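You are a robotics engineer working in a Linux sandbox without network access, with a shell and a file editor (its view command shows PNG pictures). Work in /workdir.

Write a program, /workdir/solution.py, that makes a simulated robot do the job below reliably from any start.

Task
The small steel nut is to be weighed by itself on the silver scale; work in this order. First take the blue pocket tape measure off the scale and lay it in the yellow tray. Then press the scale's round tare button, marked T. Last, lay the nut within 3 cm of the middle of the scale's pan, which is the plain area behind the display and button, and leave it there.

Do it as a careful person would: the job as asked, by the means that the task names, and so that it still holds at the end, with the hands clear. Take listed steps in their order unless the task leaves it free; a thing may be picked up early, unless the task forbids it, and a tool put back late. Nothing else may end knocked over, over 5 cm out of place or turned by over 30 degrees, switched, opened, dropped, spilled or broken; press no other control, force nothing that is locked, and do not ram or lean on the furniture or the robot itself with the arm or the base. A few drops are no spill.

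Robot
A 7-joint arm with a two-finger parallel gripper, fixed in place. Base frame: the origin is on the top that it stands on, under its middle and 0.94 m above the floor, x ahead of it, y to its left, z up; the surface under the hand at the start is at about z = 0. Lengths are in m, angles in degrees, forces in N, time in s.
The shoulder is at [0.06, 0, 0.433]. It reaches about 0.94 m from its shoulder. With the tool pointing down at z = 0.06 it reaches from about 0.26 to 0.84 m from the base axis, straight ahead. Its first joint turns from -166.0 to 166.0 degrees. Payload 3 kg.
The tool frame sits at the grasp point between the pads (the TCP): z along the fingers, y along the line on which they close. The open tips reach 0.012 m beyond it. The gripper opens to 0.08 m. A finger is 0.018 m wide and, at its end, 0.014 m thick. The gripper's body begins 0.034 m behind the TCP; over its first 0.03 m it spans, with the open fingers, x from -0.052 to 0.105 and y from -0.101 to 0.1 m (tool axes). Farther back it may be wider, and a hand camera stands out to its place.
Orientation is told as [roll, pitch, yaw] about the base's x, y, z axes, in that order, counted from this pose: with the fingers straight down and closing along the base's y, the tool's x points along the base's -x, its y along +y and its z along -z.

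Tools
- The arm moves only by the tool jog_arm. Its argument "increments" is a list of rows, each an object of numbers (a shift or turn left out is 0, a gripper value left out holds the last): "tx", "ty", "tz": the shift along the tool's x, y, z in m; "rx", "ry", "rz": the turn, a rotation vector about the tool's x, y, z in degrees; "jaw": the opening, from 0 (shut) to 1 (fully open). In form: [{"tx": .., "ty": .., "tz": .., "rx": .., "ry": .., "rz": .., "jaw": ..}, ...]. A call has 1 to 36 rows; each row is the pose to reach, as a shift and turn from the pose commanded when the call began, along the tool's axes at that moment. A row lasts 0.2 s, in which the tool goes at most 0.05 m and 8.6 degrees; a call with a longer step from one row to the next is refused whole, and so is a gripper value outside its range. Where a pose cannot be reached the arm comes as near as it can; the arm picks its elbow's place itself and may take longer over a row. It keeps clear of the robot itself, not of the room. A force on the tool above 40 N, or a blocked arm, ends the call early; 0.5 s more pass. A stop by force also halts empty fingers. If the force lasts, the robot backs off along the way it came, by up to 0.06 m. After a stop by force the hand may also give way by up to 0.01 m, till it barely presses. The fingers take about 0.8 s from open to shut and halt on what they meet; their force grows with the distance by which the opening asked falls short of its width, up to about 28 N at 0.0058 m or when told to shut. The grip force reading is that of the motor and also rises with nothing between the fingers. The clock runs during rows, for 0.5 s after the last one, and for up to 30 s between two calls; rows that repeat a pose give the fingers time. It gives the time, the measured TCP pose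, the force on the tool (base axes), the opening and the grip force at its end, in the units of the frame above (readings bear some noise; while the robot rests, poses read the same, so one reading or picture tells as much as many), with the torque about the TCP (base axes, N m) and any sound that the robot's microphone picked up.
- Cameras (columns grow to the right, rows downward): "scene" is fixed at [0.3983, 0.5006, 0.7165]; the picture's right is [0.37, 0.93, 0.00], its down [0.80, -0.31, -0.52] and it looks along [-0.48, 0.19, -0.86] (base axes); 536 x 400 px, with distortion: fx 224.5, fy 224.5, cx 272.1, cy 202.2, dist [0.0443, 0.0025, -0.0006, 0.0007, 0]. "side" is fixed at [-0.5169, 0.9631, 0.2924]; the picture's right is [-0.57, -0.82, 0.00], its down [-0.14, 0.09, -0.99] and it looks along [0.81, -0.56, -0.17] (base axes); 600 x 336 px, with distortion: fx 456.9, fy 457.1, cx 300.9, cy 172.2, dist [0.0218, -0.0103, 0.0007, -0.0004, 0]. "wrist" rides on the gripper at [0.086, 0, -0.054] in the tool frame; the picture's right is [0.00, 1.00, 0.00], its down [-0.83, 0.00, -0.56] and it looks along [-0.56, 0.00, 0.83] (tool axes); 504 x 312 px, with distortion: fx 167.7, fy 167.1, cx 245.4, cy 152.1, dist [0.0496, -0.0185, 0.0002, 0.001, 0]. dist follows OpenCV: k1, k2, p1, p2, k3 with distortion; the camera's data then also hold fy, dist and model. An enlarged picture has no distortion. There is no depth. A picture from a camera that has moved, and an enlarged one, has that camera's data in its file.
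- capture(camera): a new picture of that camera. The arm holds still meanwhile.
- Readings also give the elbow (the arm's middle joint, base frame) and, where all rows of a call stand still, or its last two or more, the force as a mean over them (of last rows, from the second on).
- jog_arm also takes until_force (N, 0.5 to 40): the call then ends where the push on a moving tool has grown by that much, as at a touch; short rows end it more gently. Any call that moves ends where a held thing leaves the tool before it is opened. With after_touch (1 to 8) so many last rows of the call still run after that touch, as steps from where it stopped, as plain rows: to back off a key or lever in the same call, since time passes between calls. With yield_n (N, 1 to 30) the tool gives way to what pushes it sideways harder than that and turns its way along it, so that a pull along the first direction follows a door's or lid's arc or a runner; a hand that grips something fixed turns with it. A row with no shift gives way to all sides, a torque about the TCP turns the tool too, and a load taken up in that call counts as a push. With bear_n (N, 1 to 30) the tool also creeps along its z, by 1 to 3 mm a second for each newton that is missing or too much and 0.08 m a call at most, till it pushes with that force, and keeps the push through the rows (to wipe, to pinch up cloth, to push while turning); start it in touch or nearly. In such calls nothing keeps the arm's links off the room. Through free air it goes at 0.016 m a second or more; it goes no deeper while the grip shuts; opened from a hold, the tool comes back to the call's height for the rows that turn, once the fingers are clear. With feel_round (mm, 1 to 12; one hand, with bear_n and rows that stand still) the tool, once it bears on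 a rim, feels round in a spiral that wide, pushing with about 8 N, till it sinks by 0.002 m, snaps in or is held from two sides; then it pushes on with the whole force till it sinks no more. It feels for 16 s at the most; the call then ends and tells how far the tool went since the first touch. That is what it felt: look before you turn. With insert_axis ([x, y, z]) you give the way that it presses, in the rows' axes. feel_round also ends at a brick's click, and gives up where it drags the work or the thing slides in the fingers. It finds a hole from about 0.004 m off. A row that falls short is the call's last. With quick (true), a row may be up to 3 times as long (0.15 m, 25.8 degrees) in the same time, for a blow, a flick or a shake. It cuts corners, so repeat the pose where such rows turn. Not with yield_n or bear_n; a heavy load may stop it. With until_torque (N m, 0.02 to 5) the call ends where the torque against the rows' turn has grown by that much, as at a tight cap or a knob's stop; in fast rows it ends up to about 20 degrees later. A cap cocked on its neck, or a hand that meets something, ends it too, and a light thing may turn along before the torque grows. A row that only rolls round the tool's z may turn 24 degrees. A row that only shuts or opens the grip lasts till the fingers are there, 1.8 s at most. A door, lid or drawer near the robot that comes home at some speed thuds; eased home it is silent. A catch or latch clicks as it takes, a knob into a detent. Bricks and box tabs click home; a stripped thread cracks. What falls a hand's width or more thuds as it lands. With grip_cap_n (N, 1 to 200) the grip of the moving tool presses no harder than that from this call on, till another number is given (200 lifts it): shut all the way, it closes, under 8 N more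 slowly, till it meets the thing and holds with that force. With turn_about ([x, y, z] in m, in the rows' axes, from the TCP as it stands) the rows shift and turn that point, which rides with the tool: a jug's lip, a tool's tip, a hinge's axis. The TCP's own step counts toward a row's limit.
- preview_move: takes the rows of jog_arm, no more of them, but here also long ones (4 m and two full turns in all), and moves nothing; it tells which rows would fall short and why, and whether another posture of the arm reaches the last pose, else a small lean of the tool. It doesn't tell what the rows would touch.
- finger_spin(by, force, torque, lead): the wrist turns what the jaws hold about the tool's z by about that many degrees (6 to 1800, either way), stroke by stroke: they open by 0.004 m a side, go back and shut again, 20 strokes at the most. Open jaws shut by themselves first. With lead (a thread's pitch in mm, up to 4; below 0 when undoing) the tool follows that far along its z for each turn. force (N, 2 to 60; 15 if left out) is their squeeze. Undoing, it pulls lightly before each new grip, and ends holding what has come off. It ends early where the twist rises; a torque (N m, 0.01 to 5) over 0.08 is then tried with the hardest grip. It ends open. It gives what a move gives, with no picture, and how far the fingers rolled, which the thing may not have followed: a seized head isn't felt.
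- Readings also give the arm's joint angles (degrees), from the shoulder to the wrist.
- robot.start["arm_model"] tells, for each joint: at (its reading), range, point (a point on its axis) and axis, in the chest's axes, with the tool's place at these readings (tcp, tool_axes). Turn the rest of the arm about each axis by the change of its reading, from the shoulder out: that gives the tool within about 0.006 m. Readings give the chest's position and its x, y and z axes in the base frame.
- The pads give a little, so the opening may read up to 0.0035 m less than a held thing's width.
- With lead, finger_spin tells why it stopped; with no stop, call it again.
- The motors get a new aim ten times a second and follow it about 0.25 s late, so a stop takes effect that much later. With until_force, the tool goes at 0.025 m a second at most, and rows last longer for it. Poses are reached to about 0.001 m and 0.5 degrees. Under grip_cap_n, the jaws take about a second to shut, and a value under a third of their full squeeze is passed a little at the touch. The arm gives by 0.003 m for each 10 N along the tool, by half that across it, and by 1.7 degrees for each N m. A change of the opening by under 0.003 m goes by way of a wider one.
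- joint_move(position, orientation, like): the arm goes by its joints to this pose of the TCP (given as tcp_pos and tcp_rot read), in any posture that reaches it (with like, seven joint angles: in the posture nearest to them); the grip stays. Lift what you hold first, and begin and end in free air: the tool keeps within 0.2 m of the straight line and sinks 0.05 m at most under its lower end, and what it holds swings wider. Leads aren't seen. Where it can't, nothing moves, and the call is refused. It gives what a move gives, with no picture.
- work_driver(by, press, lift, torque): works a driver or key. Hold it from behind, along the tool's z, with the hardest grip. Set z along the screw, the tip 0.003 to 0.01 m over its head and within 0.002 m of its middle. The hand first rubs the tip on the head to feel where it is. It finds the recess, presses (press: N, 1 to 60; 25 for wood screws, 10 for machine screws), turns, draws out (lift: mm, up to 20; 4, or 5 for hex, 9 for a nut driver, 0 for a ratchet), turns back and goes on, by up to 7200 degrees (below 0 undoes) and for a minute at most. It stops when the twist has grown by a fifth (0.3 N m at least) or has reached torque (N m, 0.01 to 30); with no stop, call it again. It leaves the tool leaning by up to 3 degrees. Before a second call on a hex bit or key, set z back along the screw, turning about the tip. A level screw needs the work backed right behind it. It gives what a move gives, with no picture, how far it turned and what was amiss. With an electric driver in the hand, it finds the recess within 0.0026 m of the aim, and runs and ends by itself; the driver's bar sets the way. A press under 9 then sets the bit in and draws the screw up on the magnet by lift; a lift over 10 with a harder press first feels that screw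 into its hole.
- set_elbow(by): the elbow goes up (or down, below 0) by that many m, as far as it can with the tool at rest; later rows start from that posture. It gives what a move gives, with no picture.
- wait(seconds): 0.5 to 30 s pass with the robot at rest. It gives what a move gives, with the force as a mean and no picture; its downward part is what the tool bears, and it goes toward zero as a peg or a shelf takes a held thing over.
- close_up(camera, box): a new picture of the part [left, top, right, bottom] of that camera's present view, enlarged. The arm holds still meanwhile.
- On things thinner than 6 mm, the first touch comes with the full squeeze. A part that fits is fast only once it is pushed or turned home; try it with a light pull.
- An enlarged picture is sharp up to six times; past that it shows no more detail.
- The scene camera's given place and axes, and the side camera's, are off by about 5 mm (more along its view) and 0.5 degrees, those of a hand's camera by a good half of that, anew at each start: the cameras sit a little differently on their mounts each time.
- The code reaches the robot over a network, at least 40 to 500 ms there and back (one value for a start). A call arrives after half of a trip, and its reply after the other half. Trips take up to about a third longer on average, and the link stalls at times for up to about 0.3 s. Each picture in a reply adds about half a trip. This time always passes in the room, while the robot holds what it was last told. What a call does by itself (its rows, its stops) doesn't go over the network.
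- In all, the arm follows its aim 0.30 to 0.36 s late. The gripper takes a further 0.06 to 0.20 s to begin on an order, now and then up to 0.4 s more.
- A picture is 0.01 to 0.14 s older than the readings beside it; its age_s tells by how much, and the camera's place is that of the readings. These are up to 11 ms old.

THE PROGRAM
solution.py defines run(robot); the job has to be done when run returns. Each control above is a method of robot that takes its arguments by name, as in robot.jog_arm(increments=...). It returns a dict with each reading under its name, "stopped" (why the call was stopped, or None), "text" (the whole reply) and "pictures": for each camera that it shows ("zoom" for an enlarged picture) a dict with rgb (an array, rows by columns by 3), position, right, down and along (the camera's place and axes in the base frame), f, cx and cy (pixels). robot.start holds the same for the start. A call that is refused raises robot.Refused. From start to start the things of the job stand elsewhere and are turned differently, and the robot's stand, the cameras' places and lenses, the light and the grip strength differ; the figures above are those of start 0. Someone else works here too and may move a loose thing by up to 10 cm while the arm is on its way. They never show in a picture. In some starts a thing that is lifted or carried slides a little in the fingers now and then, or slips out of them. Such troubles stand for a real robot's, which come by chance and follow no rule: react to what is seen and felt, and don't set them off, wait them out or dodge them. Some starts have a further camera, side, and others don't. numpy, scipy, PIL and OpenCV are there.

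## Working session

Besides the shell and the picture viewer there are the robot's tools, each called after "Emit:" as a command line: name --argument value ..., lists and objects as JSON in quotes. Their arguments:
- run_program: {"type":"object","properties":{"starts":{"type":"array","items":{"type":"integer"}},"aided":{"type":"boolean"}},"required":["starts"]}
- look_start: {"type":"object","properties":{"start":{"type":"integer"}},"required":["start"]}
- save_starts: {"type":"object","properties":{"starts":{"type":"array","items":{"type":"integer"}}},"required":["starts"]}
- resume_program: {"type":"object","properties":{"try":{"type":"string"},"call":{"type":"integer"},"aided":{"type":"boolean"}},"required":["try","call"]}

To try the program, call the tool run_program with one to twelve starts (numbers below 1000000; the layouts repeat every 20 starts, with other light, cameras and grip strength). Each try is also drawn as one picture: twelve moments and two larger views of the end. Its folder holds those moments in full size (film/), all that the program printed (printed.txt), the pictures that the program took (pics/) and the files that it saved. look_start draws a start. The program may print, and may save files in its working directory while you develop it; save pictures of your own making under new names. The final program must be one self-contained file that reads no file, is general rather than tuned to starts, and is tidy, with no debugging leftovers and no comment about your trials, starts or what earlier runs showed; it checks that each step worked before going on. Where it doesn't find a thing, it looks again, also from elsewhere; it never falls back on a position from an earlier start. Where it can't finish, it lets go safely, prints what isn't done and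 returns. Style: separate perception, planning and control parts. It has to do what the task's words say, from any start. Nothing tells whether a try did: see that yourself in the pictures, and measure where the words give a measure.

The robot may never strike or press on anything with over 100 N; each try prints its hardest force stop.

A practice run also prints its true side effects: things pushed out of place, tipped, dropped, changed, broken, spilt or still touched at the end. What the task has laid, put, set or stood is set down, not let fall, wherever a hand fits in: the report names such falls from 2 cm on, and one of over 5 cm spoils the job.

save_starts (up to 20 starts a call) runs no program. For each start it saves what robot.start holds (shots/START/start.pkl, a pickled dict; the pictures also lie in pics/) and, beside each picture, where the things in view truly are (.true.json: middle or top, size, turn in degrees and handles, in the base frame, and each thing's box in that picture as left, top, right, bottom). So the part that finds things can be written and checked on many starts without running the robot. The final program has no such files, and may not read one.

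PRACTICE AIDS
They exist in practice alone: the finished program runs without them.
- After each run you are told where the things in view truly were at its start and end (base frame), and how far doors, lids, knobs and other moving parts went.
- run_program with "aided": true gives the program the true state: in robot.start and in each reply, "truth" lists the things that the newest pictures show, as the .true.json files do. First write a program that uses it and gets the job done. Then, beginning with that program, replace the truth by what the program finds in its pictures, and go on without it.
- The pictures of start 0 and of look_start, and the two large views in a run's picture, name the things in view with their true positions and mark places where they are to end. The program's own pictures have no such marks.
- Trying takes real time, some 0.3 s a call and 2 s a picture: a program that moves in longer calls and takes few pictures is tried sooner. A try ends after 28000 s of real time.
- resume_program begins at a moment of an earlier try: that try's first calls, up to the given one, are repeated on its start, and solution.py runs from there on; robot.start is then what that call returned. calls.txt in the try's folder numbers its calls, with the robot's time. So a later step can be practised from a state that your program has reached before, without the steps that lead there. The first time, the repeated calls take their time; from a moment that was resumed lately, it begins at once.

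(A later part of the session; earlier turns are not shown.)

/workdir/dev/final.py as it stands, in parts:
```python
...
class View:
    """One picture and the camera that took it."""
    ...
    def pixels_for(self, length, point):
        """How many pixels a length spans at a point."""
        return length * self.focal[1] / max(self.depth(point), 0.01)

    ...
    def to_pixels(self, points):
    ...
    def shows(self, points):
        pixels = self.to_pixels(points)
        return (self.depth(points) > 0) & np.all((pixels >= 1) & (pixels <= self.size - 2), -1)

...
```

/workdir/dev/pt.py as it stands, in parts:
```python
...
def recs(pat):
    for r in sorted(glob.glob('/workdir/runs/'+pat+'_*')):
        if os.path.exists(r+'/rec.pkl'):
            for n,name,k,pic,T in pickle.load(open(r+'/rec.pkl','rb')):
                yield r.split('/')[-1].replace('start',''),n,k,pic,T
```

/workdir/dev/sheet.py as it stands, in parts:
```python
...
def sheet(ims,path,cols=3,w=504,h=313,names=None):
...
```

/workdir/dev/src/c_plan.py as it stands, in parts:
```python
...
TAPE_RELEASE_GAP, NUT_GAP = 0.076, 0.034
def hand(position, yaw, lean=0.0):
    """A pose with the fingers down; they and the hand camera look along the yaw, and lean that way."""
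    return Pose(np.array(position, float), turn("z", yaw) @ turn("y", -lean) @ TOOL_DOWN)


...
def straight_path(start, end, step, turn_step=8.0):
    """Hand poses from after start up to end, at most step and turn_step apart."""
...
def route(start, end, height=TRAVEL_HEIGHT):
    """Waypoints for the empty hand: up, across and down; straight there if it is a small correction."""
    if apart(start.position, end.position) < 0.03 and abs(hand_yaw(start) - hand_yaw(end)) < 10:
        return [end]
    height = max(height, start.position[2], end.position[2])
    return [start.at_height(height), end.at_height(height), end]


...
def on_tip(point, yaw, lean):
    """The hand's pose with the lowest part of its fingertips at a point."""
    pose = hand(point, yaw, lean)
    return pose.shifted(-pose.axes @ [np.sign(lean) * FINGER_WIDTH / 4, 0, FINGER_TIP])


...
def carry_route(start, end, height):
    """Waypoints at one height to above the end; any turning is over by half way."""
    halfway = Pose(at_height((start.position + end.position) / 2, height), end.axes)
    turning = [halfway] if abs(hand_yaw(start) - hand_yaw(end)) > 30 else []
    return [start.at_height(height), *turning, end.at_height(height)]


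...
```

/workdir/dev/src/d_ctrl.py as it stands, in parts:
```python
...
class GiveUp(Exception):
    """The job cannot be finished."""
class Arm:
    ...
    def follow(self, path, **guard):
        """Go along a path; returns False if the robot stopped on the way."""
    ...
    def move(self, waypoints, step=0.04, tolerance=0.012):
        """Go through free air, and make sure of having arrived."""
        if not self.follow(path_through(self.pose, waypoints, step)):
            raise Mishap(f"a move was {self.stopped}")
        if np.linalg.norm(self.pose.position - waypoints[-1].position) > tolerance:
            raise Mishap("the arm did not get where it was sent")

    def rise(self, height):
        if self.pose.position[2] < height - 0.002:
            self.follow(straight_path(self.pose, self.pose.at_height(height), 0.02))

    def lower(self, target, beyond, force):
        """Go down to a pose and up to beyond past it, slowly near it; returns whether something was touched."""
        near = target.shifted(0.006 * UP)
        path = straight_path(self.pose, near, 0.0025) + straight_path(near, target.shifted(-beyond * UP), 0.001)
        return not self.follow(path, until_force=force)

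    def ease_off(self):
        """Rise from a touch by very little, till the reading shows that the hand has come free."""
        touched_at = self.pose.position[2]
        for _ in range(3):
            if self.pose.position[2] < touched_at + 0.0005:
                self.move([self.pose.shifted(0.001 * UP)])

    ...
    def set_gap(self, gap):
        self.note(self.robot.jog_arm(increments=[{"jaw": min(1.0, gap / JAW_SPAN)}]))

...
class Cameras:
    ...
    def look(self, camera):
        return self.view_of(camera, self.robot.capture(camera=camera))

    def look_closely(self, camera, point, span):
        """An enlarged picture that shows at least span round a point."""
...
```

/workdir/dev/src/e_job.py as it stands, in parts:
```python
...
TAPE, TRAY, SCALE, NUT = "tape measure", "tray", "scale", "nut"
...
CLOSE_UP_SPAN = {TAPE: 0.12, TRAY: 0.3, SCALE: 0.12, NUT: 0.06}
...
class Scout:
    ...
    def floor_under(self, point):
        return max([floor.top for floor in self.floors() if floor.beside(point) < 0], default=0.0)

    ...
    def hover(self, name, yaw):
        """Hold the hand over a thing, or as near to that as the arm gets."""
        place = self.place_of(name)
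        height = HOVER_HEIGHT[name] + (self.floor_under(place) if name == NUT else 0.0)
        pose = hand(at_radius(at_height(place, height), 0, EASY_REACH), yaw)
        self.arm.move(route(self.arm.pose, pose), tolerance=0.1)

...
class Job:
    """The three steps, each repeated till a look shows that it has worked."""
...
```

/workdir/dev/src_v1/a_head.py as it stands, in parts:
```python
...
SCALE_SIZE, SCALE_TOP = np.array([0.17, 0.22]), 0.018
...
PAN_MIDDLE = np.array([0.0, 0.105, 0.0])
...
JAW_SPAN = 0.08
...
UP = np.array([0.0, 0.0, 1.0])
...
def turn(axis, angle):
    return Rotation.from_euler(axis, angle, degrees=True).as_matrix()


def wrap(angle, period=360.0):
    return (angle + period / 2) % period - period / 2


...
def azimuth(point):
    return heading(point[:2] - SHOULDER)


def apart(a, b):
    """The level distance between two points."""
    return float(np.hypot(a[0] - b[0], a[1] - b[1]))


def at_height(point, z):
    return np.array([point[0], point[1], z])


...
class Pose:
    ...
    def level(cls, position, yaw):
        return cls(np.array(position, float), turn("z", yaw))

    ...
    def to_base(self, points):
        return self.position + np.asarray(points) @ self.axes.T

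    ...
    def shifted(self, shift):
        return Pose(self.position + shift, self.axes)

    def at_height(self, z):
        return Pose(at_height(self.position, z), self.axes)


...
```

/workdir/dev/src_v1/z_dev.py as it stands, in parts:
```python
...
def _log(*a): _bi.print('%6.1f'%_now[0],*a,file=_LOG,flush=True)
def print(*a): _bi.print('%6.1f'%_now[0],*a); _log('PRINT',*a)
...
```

View /workdir/runs/043_start4012/film.png

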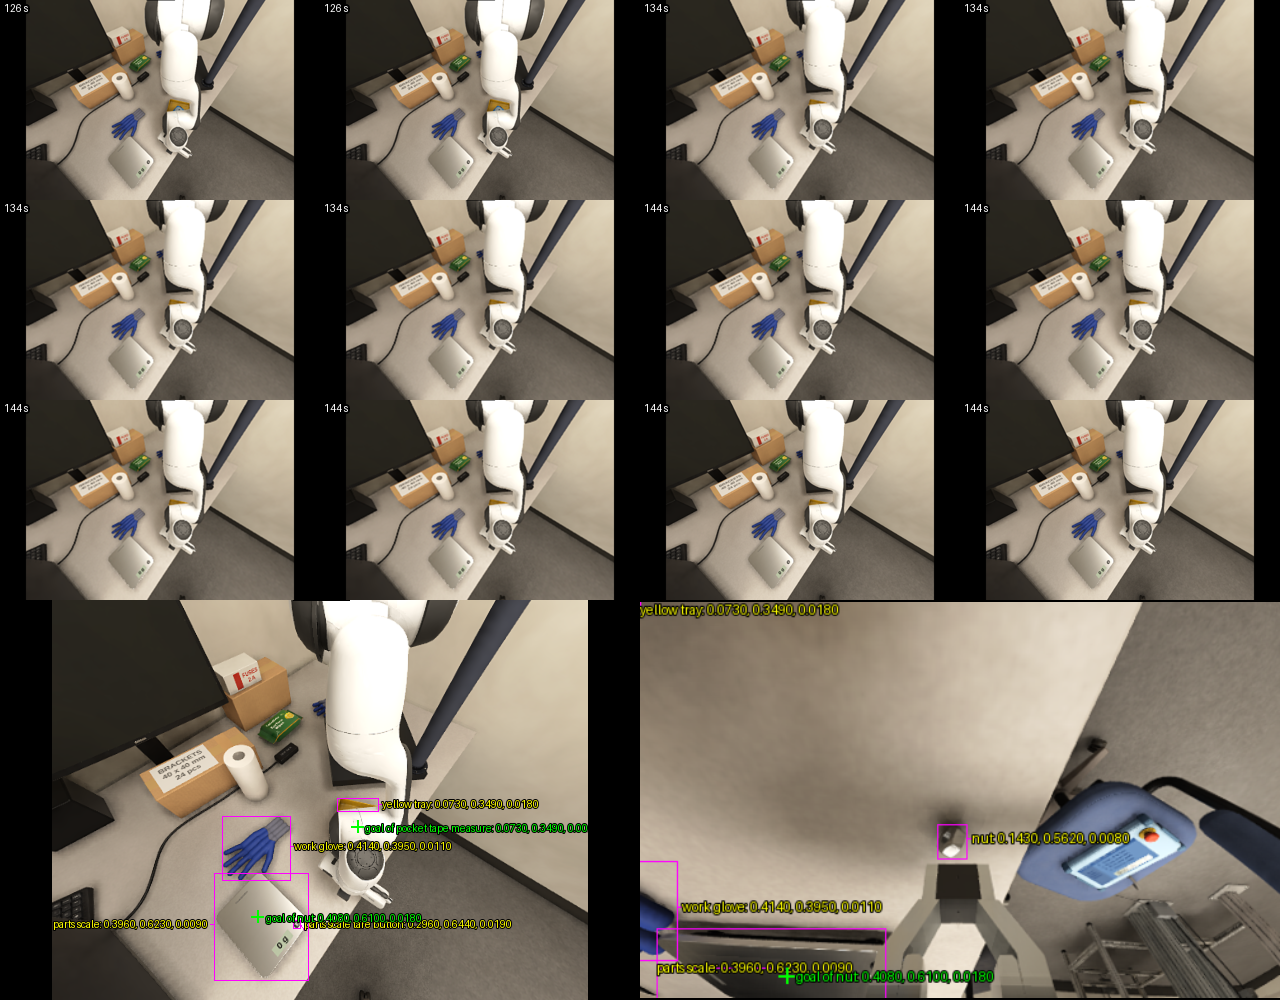

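```bash
cd /workdir && sed -n 1,216p dev/src/b_perc.py; echo ......; sed -n 346,410p dev/src/b_perc.py
```

```text
# ------------------------------------------------------------------ perception

DIRECTIONS = ring(48)[:, :2]
TAPE_CASE = rounded_box(TAPE_SIZE, TAPE_ROUNDING)
TAPE_AND_MIRROR_IMAGE = np.vstack([TAPE_CASE, TAPE_CASE - UP * TAPE_SIZE[2]])  # as on the shiny pan
TAPE_UPPER_HALF = np.maximum(TAPE_CASE, [-1, 0, -1])  # of one that stands on edge, y up
TAPE_LABEL = ring(48, LABEL_RADIUS, TAPE_SIZE[2] / 2)
LABEL_WEIGHT = 3  # its edge is sharp, while shade blurs that of the case
TRAY_SHELL = np.vstack([rounded_rectangle([TRAY_SIDE] * 2, 0.012, TRAY_RIM),
                        rounded_rectangle([TRAY_INSIDE] * 2, 0.012, 0.002)])
DISPLAY_CORNERS = rounded_rectangle(DISPLAY_SIZE, 0.001, 0.0)


class View:
    """One picture and the camera that took it."""

    def __init__(self, picture, correction=0.0):
        self.rgb = np.asarray(picture["rgb"], np.float32)
        self.size = np.array(self.rgb.shape[1::-1])
        self.origin = np.array(picture["position"], float) + correction
        self.axes = np.array([picture["right"], picture["down"], picture["along"]], float)
        self.focal = np.array([picture["f"], picture.get("fy") or picture["f"]], float)
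        self.centre = np.array([picture["cx"], picture["cy"]], float)
        dist = picture.get("dist")
        self.dist = np.zeros(5) if dist is None else np.array(dist, float)

    def depth(self, points):
        return (np.asarray(points) - self.origin) @ self.axes[2]

    def pixels_for(self, length, point):
        """How many pixels a length spans at a point."""
        return length * self.focal[1] / max(self.depth(point), 0.01)

    def project(self, points):
        """Points in space -> points on the ideal image plane."""
        local = (np.asarray(points) - self.origin) @ self.axes.T
        return local[..., :2] / np.maximum(local[..., 2:], 1e-6)

    def to_pixels(self, points):
        x, y = np.moveaxis(np.clip(self.project(points), -9, 9), -1, 0)
        k1, k2, p1, p2, k3 = self.dist
        r2 = np.minimum(x * x + y * y, 4.0)
        gain = 1 + k1 * r2 + k2 * r2 ** 2 + k3 * r2 ** 3
        bent = np.stack([x * gain + 2 * p1 * x * y + p2 * (r2 + 2 * x * x),
                         y * gain + 2 * p2 * x * y + p1 * (r2 + 2 * y * y)], -1)
        return bent * self.focal + self.centre

    def from_pixels(self, pixels):
        """Pixels -> points on the ideal image plane."""
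        bent = ((np.asarray(pixels, float) - self.centre) / self.focal).reshape(-1, 1, 2)
        return cv2.undistortPointsIter(bent, np.eye(3), self.dist, None, None, (3, 30, 1e-9)).reshape(-1, 2)

    def on_plane(self, ideal, z):
        """Where the ray through an ideal image point meets a height; far off if it never does."""
        ray = np.r_[ideal, 1.0] @ self.axes
        return self.origin + ray * (z - self.origin[2]) / min(ray[2], -1e-6)

    def shows(self, points):
        pixels = self.to_pixels(points)
        return (self.depth(points) > 0) & np.all((pixels >= 1) & (pixels <= self.size - 2), -1)

    def sample(self, layer, points):
        """A layer's values where a two-dimensional array of points appears."""
        pixels = self.to_pixels(points).astype(np.float32)
        return cv2.remap(layer, pixels[..., 0], pixels[..., 1], cv2.INTER_LINEAR, borderMode=cv2.BORDER_REPLICATE)

    @cached_property
    def light(self):
        return np.log(cv2.GaussianBlur(self.rgb.mean(-1), (0, 0), 0.6) + 15)

    @cached_property
    def chroma(self):
        """log(R/G) and log(B/G), with the picture's colour cast taken out."""
        logs = np.log(cv2.GaussianBlur(self.rgb, (0, 0), 0.7) + 10)
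        chroma = logs[..., [0, 2]] - logs[..., [1]]
        grey = (np.abs(chroma).max(-1) < 0.25) & (self.rgb.min(-1) > 50) & (self.rgb.max(-1) < 250)
        cast = np.median(chroma[grey], 0) if grey.mean() > 0.05 else 0.0
        return np.moveaxis(chroma - cast, -1, 0)

    @cached_property
    def tape_blue(self):
        red, blue = self.chroma
        return (red < -0.28) & (blue > 0.14) & (blue < np.minimum(-1.1 * red, 0.64))

    @cached_property
    def tray_yellow(self):
        red, blue = self.chroma
        return (blue < -0.5) & (red > 0.03) & (red < -0.42 * blue)

    @cached_property
    def display_green(self):
        red, blue = (cv2.GaussianBlur(layer, (0, 0), 1.0) for layer in self.chroma)
        return (red + blue < -0.085) & (red > -0.25) & (blue > -0.25) & (np.maximum(red, blue) < -0.015)


class Outline:
    """The convex outline of a patch of pixels."""

    def __init__(self, view, pixels):
        self.view = view
        self.hull = cv2.convexHull(pixels.astype(np.int32))[:, 0]
        ideal = view.from_pixels(self.hull)
        extents = ideal @ DIRECTIONS.T
        self.extent = extents.max(0)
        self.middle = 2 * self.extent @ DIRECTIONS / len(DIRECTIONS)
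        on_border = np.any((self.hull < 2) | (self.hull > view.size - 3), 1)
        self.cut = on_border[extents.argmax(0)]

    def filled(self):
        return cv2.fillConvexPoly(np.zeros(self.view.size[::-1], np.uint8), self.hull, 1) > 0

    def misfit(self, least, most=None):
        """By how many mm the outline stands out beyond that of a model's points, in each direction.

        Given a second, larger model, anything between the two fits.
        """
        low, high = ((self.view.project(points) @ DIRECTIONS.T).max(0)
                     for points in (least, least if most is None else most))
        misfit = (self.extent - np.clip(self.extent, low, high)) * self.view.depth(least.mean(0)) * 1000
        return np.where(self.cut, np.maximum(misfit, 0), misfit)


def patches(mask, bridge=0, least=12):
    """The pixels of each connected patch of a mask, largest first; gaps up to bridge are crossed."""
    joined = cv2.dilate(mask.astype(np.uint8), np.ones((bridge + 1, bridge + 1), np.uint8))
    count, labels = cv2.connectedComponents(joined)
    areas = np.bincount(labels[mask], minlength=count)
    return [np.argwhere(mask & (labels == label))[:, ::-1]
            for label in np.argsort(-areas)[:25] if areas[label] >= least]


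def opened(mask, width):
    kernel = cv2.getStructuringElement(cv2.MORPH_ELLIPSE, (int(width) | 1,) * 2)
    return cv2.morphologyEx(mask.astype(np.uint8), cv2.MORPH_OPEN, kernel) > 0


def round_part(mask):
    """The pixels of the widest part of a mask, without its narrower offshoots."""
    def distance_inside(area):
        return cv2.distanceTransform(area.astype(np.uint8), cv2.DIST_L2, cv2.DIST_MASK_PRECISE)

    width = distance_inside(mask)
    radius = 0.75 * width.max()
    _, cores = cv2.connectedComponents((width >= radius).astype(np.uint8))
    off_core = cores != cores.flat[width.argmax()]
    return np.argwhere(mask & (distance_inside(off_core) <= radius))[:, ::-1]


def within_reach(point):
    return REACH[0] < apart(point, SHOULDER) < REACH[1]


def fit_pose(parts, guesses, freedoms=3):
    """Fit outlines to their models, from the best of several guesses; returns the pose and the misfit in mm.

    The freedoms are, in this order: x, y, yaw, z and two leans. An outline that is too small,
    as that of a partly hidden thing is, counts for less than one that is too large.
    """
    def pose_of(values, guess):
        x, y, yaw, z, *lean = np.r_[values - 1.0, np.zeros(6 - freedoms)]
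        axes = Rotation.from_rotvec([*lean, 0], degrees=True).as_matrix() @ turn("z", yaw) @ guess.axes
        return Pose(guess.position + np.array([x, y, z]) / 1000, axes)

    def misfits(pose):
        return np.concatenate([outline.misfit(*map(pose.to_base, models)) for outline, *models in parts])

    def costs(values, guess):
        misfit = misfits(pose_of(values, guess))
        return np.where(misfit > 0, misfit, -np.log1p(np.abs(misfit)))

    fits = [(least_squares(costs, np.ones(freedoms), args=(guess,), loss="soft_l1", max_nfev=50), guess)
            for guess in guesses]
    best, guess = min(fits, key=lambda fit: fit[0].cost)
    pose = pose_of(best.x, guess)
    return pose, float(np.abs(misfits(pose)).mean())


def turned(place, *yaws):
    return [Pose.level(place, yaw) for yaw in yaws]


def grid(pose, half, step):
    """A two-dimensional array of points in a pose's plane; rows go along y, columns along x."""
    xs, ys = (np.arange(-round(extent / step), round(extent / step) + 1) * step for extent in half)
    return pose.to_base(np.stack([*np.meshgrid(xs, ys), np.zeros((len(ys), len(xs)))], -1))


def dark_discs(view, pose, half, step, inner, outer):
    """Middles of discs that are darker at radius inner than at outer all round: (point, contrast), best first."""
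    points = grid(pose, half, step)
    light = view.sample(view.light, points)

    def moved(offset):
        shift = np.float32([[1, 0, -offset[0] / step], [0, 1, -offset[1] / step]])
        return cv2.warpAffine(light, shift, light.shape[::-1], borderMode=cv2.BORDER_REPLICATE)

    steps = np.sort([moved(outer * way) - moved(inner * way) for way in ring(12)], 0)
    contrast = np.where(view.shows(points), steps[1:6].mean(0), 0)
    window = np.ones((2 * round(outer / step) + 1,) * 2, np.uint8)
    peaks = np.argwhere((contrast == cv2.dilate(contrast, window)) & (contrast > 0.03))
    return sorted(((points[row, col], float(contrast[row, col])) for row, col in peaks), key=lambda peak: -peak[1])


def settled(view, pose, size, floors):
    """A box's pose moved along the line of sight of its top face till it rests on the highest floor there."""
    top = pose.to_base(UP * size / 2)
    foot = pose.to_base(-np.sign(pose.axes[2].round(3)) * size / 2)

    def shift_onto(height):
        return view.on_plane(view.project(top), height + top[2] - foot[2]) - top

    under = [floor.top for floor in floors if floor.beside(foot + shift_onto(floor.top)) < -0.003]
    return pose.shifted(shift_onto(max(under, default=0.0)))


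......
def display_glyphs(view, scale):
    """How many signs the display shows: two for "0 g", three or more for the weight of a thing here."""
    light = view.sample(view.light, grid(scale, DISPLAY_SIZE / 2 - 0.0025, 0.00025))
    paper, darkest = np.percentile(light, [70, 1])
    return len(patches(light < (paper + darkest) / 2, least=100))


def nut_likeness(view, hole):
    """How much brighter a colourless ring of the nut's size is than both its bore and the shade round it."""
    points = hole + np.array([0.0015, 0.003, 0.0063, 0.0105])[:, None, None] * ring(24)
    tint = np.abs(np.median([view.sample(layer, points) for layer in view.chroma], -1)).max(0)
    if tint[2] > 0.13 or tint.max() > 0.25 or not view.shows(points).all():
        return 0.0
    *bore, face, shade = view.sample(view.light, points)
    return min(np.percentile(face, 15) - np.percentile(bore, 75), 2.5 * np.median(face - shade))


def rough_nuts(view, around):
    """Places that may be the nut's, best first."""
    discs = dark_discs(view, Pose.level(at_height(around, NUT_HEIGHT), 0), (0.4, 0.4), 0.001, 0.002, 0.0063)
    scored = [(nut_likeness(view, hole), hole) for hole, _ in discs[:200] if within_reach(hole)]
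    return [hole - UP * NUT_HEIGHT / 2 for likeness, hole in sorted(scored, key=lambda entry: -entry[0])
            if likeness > 0.17]


def hexagon_turn(view, top):
    """The yaw of a corner of the hexagon round a point, from the directions of its edges."""
    points = grid(Pose.level(top, 0), (NUT_FLATS, NUT_FLATS), 0.0002)
    down, right = np.gradient(cv2.GaussianBlur(view.sample(view.light, points), (0, 0), 1.0))
    slope, offset = right + 1j * down, (points - top)[..., :2] @ [1, 1j]
    facing_out = np.abs(np.cos(np.angle(slope) - np.angle(offset))) > 0.7
    weight = np.abs(slope) ** 2 * facing_out * (np.abs(offset) > 0.47 * NUT_FLATS) * (np.abs(offset) < 0.75 * NUT_FLATS)
    return np.angle((weight * np.exp(6j * np.angle(slope))).sum(), deg=True) / 6 + 30


def measure_nut(view, near, floors):
    """The pose of the nut's middle, x toward a corner, if it lies near that point; else None."""
    top = Pose.level(near + UP * NUT_HEIGHT / 2, 0)
    for hole, _ in dark_discs(view, top, (0.03, 0.03), 0.0002, 0.42 * NUT_BORE, 0.6 * NUT_BORE)[:3]:
        if nut_likeness(view, hole) > 0.28:
            return settled(view, Pose.level(at_height(hole, near[2]), hexagon_turn(view, hole)), NUT_SIZE, floors)
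    return None


def mount_error(hands, views, tapes, floor):
    """The shift of the hand camera, in the tool frame, with which looks from several sides show the tape measure
    at one place and lying on its floor; also the largest disagreement that is left. The hands point straight down."""
    labels = [tape.to_base(UP * TAPE_SIZE / 2) for tape in tapes]
    height = np.mean(labels, 0)[2]
    lhs = np.vstack([np.c_[-pose.axes[:2, :2], np.eye(2)] for pose in hands])
    rhs = np.concatenate([view.on_plane(view.project(label), height)[:2] for view, label in zip(views, labels)])
    solution = np.linalg.lstsq(lhs, rhs, rcond=None)[0]
    return at_height(solution, height - floor - TAPE_SIZE[2]), float(np.abs(lhs @ solution - rhs).max())


def is_propped(tape):
    return 10 < tape.tilt < 80


def lies_in(tape, tray):
    """Whether the tape measure is wholly within the tray's walls and down on its floor, not propped up."""
    case = tray.to_local(tape.to_base(TAPE_CASE))
    inside = np.abs(case[:, :2]).max() < TRAY_INSIDE / 2 + 0.005 and case[:, 2].min() < TRAY_FLOOR + 0.008
    return inside and not is_propped(tape)
```

```bash
cd /workdir && grep -l "nowhere\|cannot be measured" runs/*/printed.txt; for f in $(grep -l "STRESS nut" runs/*/log.txt); do echo $f $(grep "STRESS nut" $f) $(tail -2 $(dirname $f)/printed.txt | head -1 | cut -c1-70); done; cat dev/pt.py dev/sheet.py | head -60
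```

```text
runs/015_start2/printed.txt
runs/017_start5/printed.txt
runs/018_start159/printed.txt
runs/020_start173/printed.txt
runs/021_start177/printed.txt
runs/021_start178/printed.txt
runs/021_start179/printed.txt
runs/021_start181/printed.txt
runs/021_start184/printed.txt
runs/022_start182/printed.txt
runs/023_start187/printed.txt
runs/023_start190/printed.txt
runs/024_start189/printed.txt
runs/024_start191/printed.txt
runs/020_start169/log.txt 173.1 STRESS nut 0.003335913124508141 230.8 Done: the tape measure is in the tray, the scale is tared, and
runs/020_start170/log.txt 122.2 STRESS nut 0.003335913124508141 187.8 Stopped: too many attempts. Not done: lay the nut on the middle
runs/020_start171/log.txt 128.0 STRESS nut 0.003335913124508141 192.7 Done: the tape measure is in the tray, the scale is tared, and
runs/020_start172/log.txt 125.1 STRESS nut 0.003335913124508141 190.3 Stopped: too many attempts. Not done: lay the nut on the middle
runs/020_start173/log.txt 136.2 STRESS nut 0.003335913124508141 245.1 Stopped: the nut is nowhere to be seen. Not done: lay the nut o
runs/020_start174/log.txt 125.2 STRESS nut 0.003335913124508141 175.3 Done: the tape measure is in the tray, the scale is tared, and
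runs/020_start175/log.txt 165.9 STRESS nut 0.003335913124508141 223.0 Done: the tape measure is in the tray, the scale is tared, and
runs/020_start176/log.txt 147.3 STRESS nut 0.003335913124508141 206.9 Done: the tape measure is in the tray, the scale is tared, and
runs/021_start178/log.txt 109.3 STRESS nut 0.0030555924115541226 199.8 Stopped: the nut is nowhere to be seen. Not done: lay the nut o
runs/021_start180/log.txt 159.5 STRESS nut 0.0002130726079002717 214.5 Done: the tape measure is in the tray, the scale is tared, and
runs/021_start181/log.txt 148.6 STRESS nut 0.006689548280575371 238.9 Stopped: the nut is nowhere to be seen. Not done: lay the nut o
runs/021_start182/log.txt 370.4 STRESS nut -0.0007387419210688686 432.1 Done: the tape measure is in the tray, the scale is tared, and
runs/021_start183/log.txt 134.4 STRESS nut 0.007810166282398569 346.6 Stopped: too many attempts. Not done: lay the nut on the middle
runs/021_start184/log.txt 121.2 STRESS nut 0.002255522268174727 216.1 Stopped: the nut is nowhere to be seen. Not done: lay the nut o
runs/022_start177/log.txt 220.3 STRESS nut 0.0012860178545629234 273.8 Done: the tape measure is in the tray, the scale is tared, and
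runs/022_start178/log.txt 138.4 STRESS nut 0.0030555924115541226 188.1 Done: the tape measure is in the tray, the scale is tared, and
runs/022_start180/log.txt 152.5 STRESS nut 0.0002130726079002717 205.8 Done: the tape measure is in the tray, the scale is tared, and
runs/022_start183/log.txt 161.8 STRESS nut 0.007810166282398569 216.4 Done: the tape measure is in the tray, the scale is tared, and
runs/023_start185/log.txt 155.2 STRESS nut 0.0010543052094789435 213.9 Done: the tape measure is in the tray, the scale is tared, and
runs/023_start186/log.txt 182.7 STRESS nut 0.007672982977120066 235.4 Done: the tape measure is in the tray, the scale is tared, and
runs/023_start188/log.txt 194.4 STRESS nut 0.007510397324147587 256.1 Done: the tape measure is in the tray, the scale is tared, and
runs/023_start190/log.txt 166.4 STRESS nut 0.00675357615730168 306.8 Stopped: the nut is nowhere to be seen. Not done: lay the nut o
runs/024_start179/log.txt 140.8 STRESS nut 0.0016592199108847578 196.0 Done: the tape measure is in the tray, the scale is tared, and
runs/024_start182/log.txt 169.4 STRESS nut -0.0007387419210688686 242.5 Done: the tape measure is in the tray, the scale is tared, and
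runs/024_start187/log.txt 116.8 STRESS nut 0.00011007589838747125 170.0 Done: the tape measure is in the tray, the scale is tared, and
runs/024_start189/log.txt 126.2 STRESS nut 0.0035662306937424898 236.0 Stopped: the nut is nowhere to be seen. Not done: lay the nut o
runs/024_start191/log.txt 186.9 STRESS nut 0.0011930746294603993 343.9 Stopped: the nut is nowhere to be seen. Not done: lay the nut o
runs/024_start192/log.txt 159.3 STRESS nut 0.007882356967783916 214.3 Done: the tape measure is in the tray, the scale is tared, and
runs/024_start193/log.txt 127.9 STRESS nut 0.0012356254406928851 181.6 Done: the tape measure is in the tray, the scale is tared, and
runs/024_start194/log.txt 165.7 STRESS nut 0.006671639792028854 221.3 Done: the tape measure is in the tray, the scale is tared, and
import sys,pickle,glob,os,json,time,numpy as np
exec(open('/workdir/dev/src/a_head.py').read()+open('/workdir/dev/src/b_perc.py').read())
np.set_printoptions(precision=4,suppress=True,linewidth=170)
from cam import load,truth
from sheet import sheet
STARTS=sorted(int(s) for s in os.listdir('/workdir/shots'))
def logs(pat='01[34]_*'):
    for r in sorted(glob.glob('/workdir/runs/'+pat)):
        yield r.split('start')[-1],{l[0]:l[1:] for l in pickle.load(open(r+'/log.pkl','rb'))}
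def recs(pat):
    for r in sorted(glob.glob('/workdir/runs/'+pat+'_*')):
        if os.path.exists(r+'/rec.pkl'):
            for n,name,k,pic,T in pickle.load(open(r+'/rec.pkl','rb')):
                yield r.split('/')[-1].replace('start',''),n,k,pic,T
import cv2, numpy as np
def sheet(ims,path,cols=3,w=504,h=313,names=None):
    out=[]
    for i,im in enumerate(ims):
        im=np.ascontiguousarray(im)
        if im.ndim==2: im=np.dstack([im]*3)
        k=min(w/im.shape[1],h/im.shape[0]); im=cv2.resize(im[:,:,::-1],None,fx=k,fy=k,interpolation=cv2.INTER_AREA if k<1 else cv2.INTER_CUBIC)
        c=np.zeros((h,w,3),np.uint8); c[:im.shape[0],:im.shape[1]]=im[:h,:w]
        if names: cv2.putText(c,str(names[i]),(4,14),0,0.45,(0,0,255),1)
        out.append(c)
    while len(out)%cols: out.append(np.zeros((h,w,3),np.uint8))
    cv2.imwrite(path,np.vstack([np.hstack(out[i:i+cols]) for i in range(0,len(out),cols)]))
```

```bash
cd /workdir/dev && cat > u1.py <<'E'
from pt import *
ims=[];names=[]
for pat in ('020','021','023','024'):
    for tag,n,k,pic,T in recs(pat):
        t=T.get('nut')
        if not t or k['camera']!='wrist': continue
        c=np.array(t['centre'])
        if not (abs(c[2]-0.008)<0.0015 or abs(c[2]-0.026)<0.0015): continue
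        v=View(pic)
        if not v.shows(c) or v.pixels_for(0.016,c)<14: continue
        p=v.to_pixels(c); r=v.pixels_for(0.025,c)
        M=np.float32([[r/95,0,p[0]-r],[0,r/95,p[1]-r]])
        ims.append(cv2.warpAffine(v.rgb.astype(np.uint8),M,(190,190),flags=cv2.WARP_INVERSE_MAP|cv2.INTER_CUBIC)); names.append(f'{tag} {n} {v.pixels_for(0.016,c):.0f}px')
        last=t
print(len(ims),last)
sheet(ims[:48],'v/u1.png',cols=8,w=190,h=190,names=names)
E
python u1.py
```

```text
118 {'name': 'nut', 'centre': [0.628, 0.261, 0.008], 'size': [0.019, 0.016, 0.008], 'yaw': -105.0, 'tilt': 90, 'foot_top_z': [-0.004, 0.02]}
```

View /workdir/dev/v/u1.png

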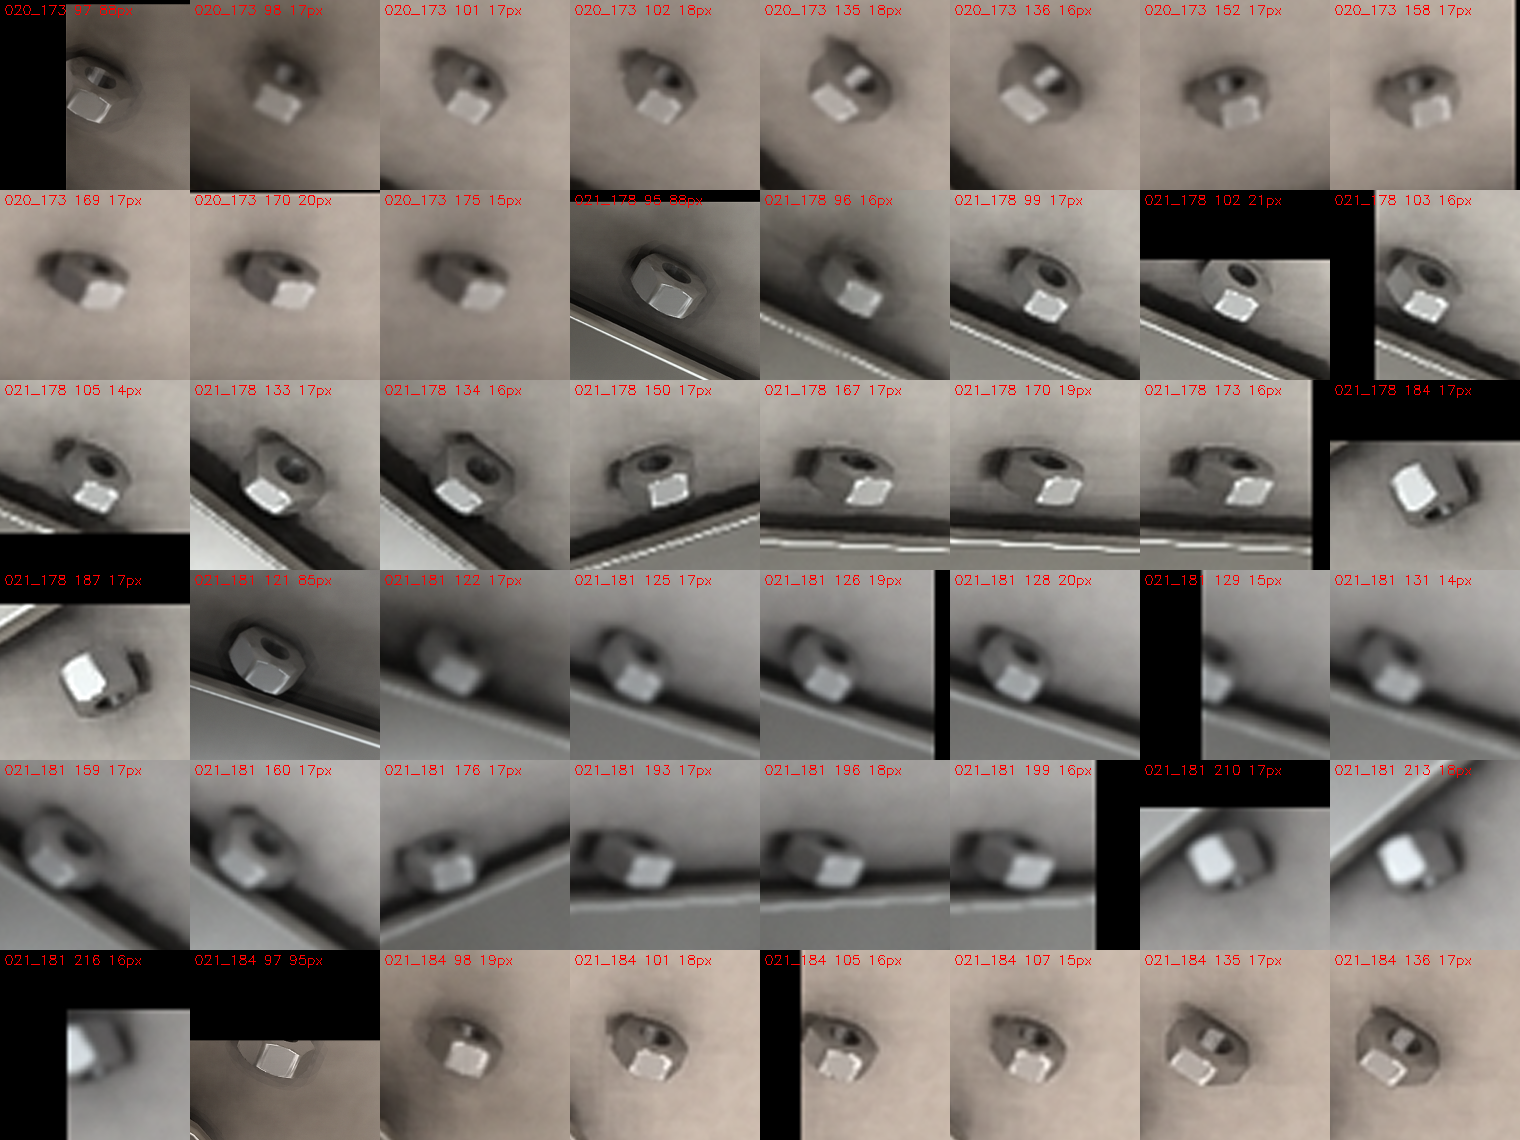

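```bash
cd /workdir/dev && cp -r src src_v4 && cat > src/z_stand.py <<'E'

# ---- practice hook (development only): stand the nut on edge
_carry=Job.carry; _done=set()
def _true_nut(job):
    job.scout.cameras.look("wrist"); t=_T['nut']; _log('TRUE NUT',t)
    return np.array(t['centre']),t['yaw'],t.get('tilt',0)
def _pick(job,c,yaw,lean,floor):
    arm=job.arm; g=on_tip(at_height(c,floor),yaw,lean)
    arm.set_gap(NUT_GAP); arm.move(route(arm.pose,g.shifted(0.02*UP),0.08))
    if arm.lower(g,beyond=0.003,force=3): arm.ease_off()
    arm.set_gap(0); _log('PICK gap',arm.gap); return arm.pose
def _make_stand(job,rng,place):
    arm=job.arm; s=job.scout.seen[SCALE]
    for _ in range(8):
        arm.set_gap(NUT_GAP); arm.rise(0.09)
        c,yaw,tilt=_true_nut(job)
        if 80<tilt<100: return c,yaw
        az=azimuth(c); want=az+rng.uniform(75,115)
        y=want+wrap(yaw+30-want,60)
        g=_pick(job,c,y,20,job.scout.floor_under(c))
        if arm.gap<0.006: continue
        try:
            arm.move([g.at_height(0.07),hand(at_height(place,0.07),want,-15),hand(at_height(place,0.07),want,-52)],step=0.02)
            arm.lower(arm.pose.at_height(0.026),beyond=0,force=3)
        except Mishap as m: _log('HOOK',m)
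        arm.set_gap(NUT_GAP); arm.rise(0.09); arm.move([hand(at_height(place,0.09),az+20)])
    raise GiveUp('hook failed')
def _move_standing(job,c,yaw,to,toyaw,floor):
    arm=job.arm; az=azimuth(c)+45
    y=az+wrap(yaw+90-az,180); g=_pick(job,c,y,0,job.scout.floor_under(c))
    y2=az+wrap(toyaw+90-az,180)
    end=hand(at_height(to,g.position[2]-job.scout.floor_under(c)+floor),y2)
    arm.move(carry_route(g,end,0.05),step=0.015); arm.lower(end,beyond=0.006,force=3); arm.set_gap(NUT_GAP); arm.rise(0.09)
def _views(job,rng):
    c,yaw,tilt=_true_nut(job)
    for side in (0,60,-60,120):
        job.scout.seen[NUT]=Pose.level(at_height(c,c[2]-0.004)+np.r_[rng.uniform(-.012,.012,2),0],0)
        job.scout.hover(NUT,azimuth(c)+side)
        job.scout.cameras.look_closely('wrist',job.scout.seen[NUT].position,CLOSE_UP_SPAN[NUT]); job.scout.cameras.look('wrist')
    return c,yaw,tilt
def _true_scale():
    t=_T['parts scale pan']; p=Pose.level(t['top'],t['yaw']); return Pose(p.to_base(-PAN_MIDDLE),p.axes)
def _collect(self, waypoints):
    arm=self.arm
    if self.hold.name!=NUT: return _carry(self,waypoints)
    rng=np.random.default_rng(int(np.asarray(arm.robot.start['pictures']['wrist']['rgb'],int).sum()))
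    self.hold=None; s=_true_scale()
    _make_stand(self,rng,s.to_base([0.17,0.04,0]))
    c,yaw,tilt=_views(self,rng)
    _move_standing(self,c,yaw,s.to_base([0.085+rng.uniform(0.0105,0.013),rng.uniform(0.02,0.08),0]),s.yaw+90+rng.uniform(-8,8),0)
    c,yaw,tilt=_views(self,rng)
    if tilt>80 and tilt<100:
        _move_standing(self,c,yaw,s.to_base(PAN_MIDDLE+np.r_[rng.uniform(-.03,.03,2),0]),rng.uniform(0,180),SCALE_TOP)
        c,yaw,tilt=_views(self,rng)
        az=azimuth(c)+45; way=az+wrap(yaw+90-az,180); d=turn('z',way)[:,0]
        a,b=(on_tip(at_height(c+far*d,SCALE_TOP+0.012),way,0) for far in (-0.022,-0.004))
        arm.set_gap(0); arm.move(route(arm.pose,a.shifted(0.02*UP),0.08)); arm.lower(a,beyond=0,force=3)
        arm.follow(straight_path(a,b,0.003),until_force=4); arm.rise(0.11); arm.set_gap(JAW_SPAN)
        c2,_,t2=_true_nut(self); print('TOPPLE',t2,(c2-c)@d,apart(c,c2))
    raise GiveUp('collected')
Job.carry=_collect
E
cat src/a_head.py src/b_perc.py src/c_plan.py src/d_ctrl.py src/e_job.py src/z_dev.py src/z_stand.py > ../solution.py && python -m py_compile ../solution.py; rm -rf ../__pycache__
```

```text
(no output)
```

Emit:
run_program --starts '[500,503,511,515]' --aided true

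```text
start 500: the program ran to its end; ended at 283 s after 164 calls; force stops 0; side effects: none; picture: runs/044_start500/film.png
truly, at the start (base frame, m): pocket tape measure middle [0.335, 0.679, 0.034], turned -135.0 degrees; yellow to test tray top [0.044, 0.46, 0.002], turned -53.0 degrees; parts scale tare button middle [0.225, 0.715, 0.019], slid to -0.0 (shut 0.0, open 0.002); nut middle [0.163, 0.658, 0.004], turned -135.0 degrees; parts scale pan top [0.338, 0.68, 0.018], turned -135.0 degrees; paper towel roll middle [0.375, 0.24, 0.105], turned -135.0 degrees; long cardboard box middle [0.541, 0.173, 0.068], turned -143.0 degrees; work glove middle [0.343, 0.465, 0.011]; laptop lead middle [0.558, 0.357, 0.005]; laptop power supply middle [0.255, 0.057, 0.014], turned -135.0 degrees; right monitor screen middle [0.705, 0.128, 0.402], turned to 2.9 degrees (shut -4.0, open 14.0); right monitor middle [0.72, 0.109, 0.172], turned -142.0 degrees
truly, at the end (base frame, m): pocket tape measure middle [0.038, 0.458, 0.02], turned -135.0 degrees; yellow to test tray top [0.044, 0.46, 0.002], turned -53.0 degrees; parts scale tare button middle [0.225, 0.715, 0.019], slid to -0.0 (shut 0.0, open 0.002); nut middle [0.34, 0.711, 0.026], turned -100.0 degrees; parts scale pan top [0.338, 0.68, 0.018], turned -135.0 degrees; parts scale middle [0.325, 0.693, 0.009], turned -135.0 degrees; laptop lid middle [0.604, 0.758, 0.159], turned to 96.0 degrees (shut 0.0, open 125.0); work glove middle [0.343, 0.465, 0.011]; laptop middle [0.7, 0.877, 0.01], turned 141.0 degrees; yellow tray middle [0.044, 0.46, 0.018], turned -53.0 degrees
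truly, parts that move: parts scale tare button slides from 0 (shut) to 2 (open) mm: -0 at the start, -0 to 2 on the way, -0 at the end; right monitor screen turns from -4 (shut) to 14 (open) degrees: 2.9 at the start, 2.9 to 2.9 on the way, 2.9 at the end; laptop lid turns from 0 (shut) to 125 (open) degrees: 96 at the start, 96 to 96 on the way, 96 at the end
 277.1 TOPPLE 90 0.008052110201764547 0.008062257748298501
 277.1 Stopped: collected. Not done: lay the nut on the middle of the pan; check that the tape measure is still in the tray.
 283.0 calls 164 pics 61 previews 7 real 366 cpu 7

start 503: the program ran to its end; ended at 339 s after 180 calls; force stops 0; side effects: none; picture: runs/044_start503/film.png
truly, at the start (base frame, m): pocket tape measure middle [0.405, 0.608, 0.034], turned -135.0 degrees; yellow to test tray top [0.159, 0.292, 0.002], turned 79.0 degrees; parts scale tare button middle [0.296, 0.644, 0.019], slid to -0.0 (shut 0.0, open 0.002); nut middle [0.233, 0.587, 0.004], turned -135.0 degrees; parts scale pan top [0.408, 0.61, 0.018], turned -135.0 degrees; paper towel roll middle [0.445, 0.169, 0.105], turned -135.0 degrees; work glove middle [0.414, 0.395, 0.011]; long cardboard box middle [0.612, 0.103, 0.068], turned -143.0 degrees; laptop lead middle [0.628, 0.286, 0.005]; yellow tray middle [0.159, 0.292, 0.018], turned 79.0 degrees; laptop power supply middle [0.325, -0.014, 0.014], turned -135.0 degrees; parts scale middle [0.396, 0.622, 0.009], turned -135.0 degrees
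truly, at the end (base frame, m): pocket tape measure middle [0.154, 0.291, 0.02], turned -155.0 degrees; yellow to test tray top [0.158, 0.291, 0.002], turned 79.0 degrees; parts scale tare button middle [0.296, 0.644, 0.019], slid to -0.0 (shut 0.0, open 0.002); nut middle [0.238, 0.536, 0.004], turned -154.0 degrees; parts scale pan top [0.408, 0.61, 0.018], turned -135.0 degrees; parts scale middle [0.396, 0.623, 0.009], turned -135.0 degrees; work glove middle [0.414, 0.395, 0.011]; yellow tray middle [0.158, 0.291, 0.018], turned 79.0 degrees; paper towel roll middle [0.445, 0.169, 0.105], turned -135.0 degrees
truly, parts that move: parts scale tare button slides from 0 (shut) to 2 (open) mm: -0 at the start, -0 to 2 on the way, -0 at the end; right monitor screen turns from -4 (shut) to 14 (open) degrees: 2.9 at the start, 2.9 to 2.9 on the way, 2.9 at the end; laptop lid turns from 0 (shut) to 125 (open) degrees: 96 at the start, 96 to 96 on the way, 96 at the end
 333.3 Stopped: hook failed. Not done: lay the nut on the middle of the pan; check that the tape measure is still in the tray.
 339.5 calls 180 pics 38 previews 8 real 428 cpu 7

start 511: the program ran to its end; ended at 406 s after 179 calls; force stops 0; side effects: none; picture: runs/044_start511/film.png
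truly, at the start (base frame, m): pocket tape measure middle [0.717, 0.193, 0.034], turned 180.0 degrees; yellow to test tray top [0.214, 0.297, 0.002], turned -26.0 degrees; parts scale tare button middle [0.665, 0.296, 0.019], slid to -0.0 (shut 0.0, open 0.002); nut middle [0.58, 0.3, 0.004], turned 180.0 degrees; parts scale pan top [0.72, 0.192, 0.018], turned 180.0 degrees; work glove middle [0.572, 0.036, 0.011]; parts scale middle [0.72, 0.21, 0.009], turned 180.0 degrees; paper towel roll middle [0.434, -0.146, 0.105], turned 180.0 degrees; yellow tray middle [0.214, 0.297, 0.018], turned -26.0 degrees
truly, at the end (base frame, m): pocket tape measure middle [0.21, 0.295, 0.02], turned -180.0 degrees; yellow to test tray top [0.214, 0.297, 0.002], turned -26.0 degrees; parts scale tare button middle [0.665, 0.296, 0.019], slid to -0.0 (shut 0.0, open 0.002); nut middle [0.542, 0.267, 0.004], turned -20.0 degrees; parts scale pan top [0.72, 0.192, 0.018], turned 180.0 degrees; parts scale middle [0.72, 0.21, 0.009], turned 180.0 degrees; work glove middle [0.572, 0.036, 0.011]; yellow tray middle [0.214, 0.297, 0.018], turned -26.0 degrees; paper towel roll middle [0.434, -0.146, 0.105], turned 180.0 degrees
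truly, parts that move: parts scale tare button slides from 0 (shut) to 2 (open) mm: -0 at the start, -0 to 2 on the way, -0 at the end; laptop lid turns from 0 (shut) to 125 (open) degrees: 96 at the start, 96 to 96 on the way, 96 at the end
 398.2 Stopped: hook failed. Not done: lay the nut on the middle of the pan; check that the tape measure is still in the tray.
 405.5 calls 179 pics 38 previews 7 real 497 cpu 7

start 515: the program ran to its end; ended at 445 s after 243 calls; force stops 0; side effects: none; picture: runs/044_start515/film.png
truly, at the start (base frame, m): pocket tape measure middle [0.37, 0.573, 0.034], turned -135.0 degrees; yellow to test tray top [0.081, 0.465, 0.002], turned -63.0 degrees; parts scale tare button middle [0.261, 0.609, 0.019], slid to -0.0 (shut 0.0, open 0.002); nut middle [0.198, 0.552, 0.004], turned -135.0 degrees; parts scale pan top [0.373, 0.574, 0.018], turned -135.0 degrees; yellow tray middle [0.081, 0.465, 0.018], turned -63.0 degrees
truly, at the end (base frame, m): pocket tape measure middle [0.079, 0.463, 0.02], turned -134.0 degrees; yellow to test tray top [0.082, 0.467, 0.002], turned -63.0 degrees; parts scale tare button middle [0.261, 0.609, 0.019], slid to -0.0 (shut 0.0, open 0.002); nut middle [0.259, 0.552, 0.008], turned 141.0 degrees; parts scale pan top [0.374, 0.575, 0.018], turned -135.0 degrees; parts scale middle [0.361, 0.587, 0.009], turned -135.0 degrees; yellow tray middle [0.082, 0.467, 0.018], turned -63.0 degrees; work glove middle [0.378, 0.359, 0.011]; laptop lid middle [0.639, 0.652, 0.159], turned to 96.0 degrees (shut 0.0, open 125.0)
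truly, parts that move: parts scale tare button slides from 0 (shut) to 2 (open) mm: -0 at the start, -0 to 2 on the way, -0 at the end; laptop lid turns from 0 (shut) to 125 (open) degrees: 96 at the start, 96 to 96 on the way, 96 at the end
 438.6 TOPPLE 90 0.0 0.0
 438.6 Stopped: collected. Not done: lay the nut on the middle of the pan; check that the tape measure is still in the tray.
 444.7 calls 243 pics 72 previews 7 real 560 cpu 11
```

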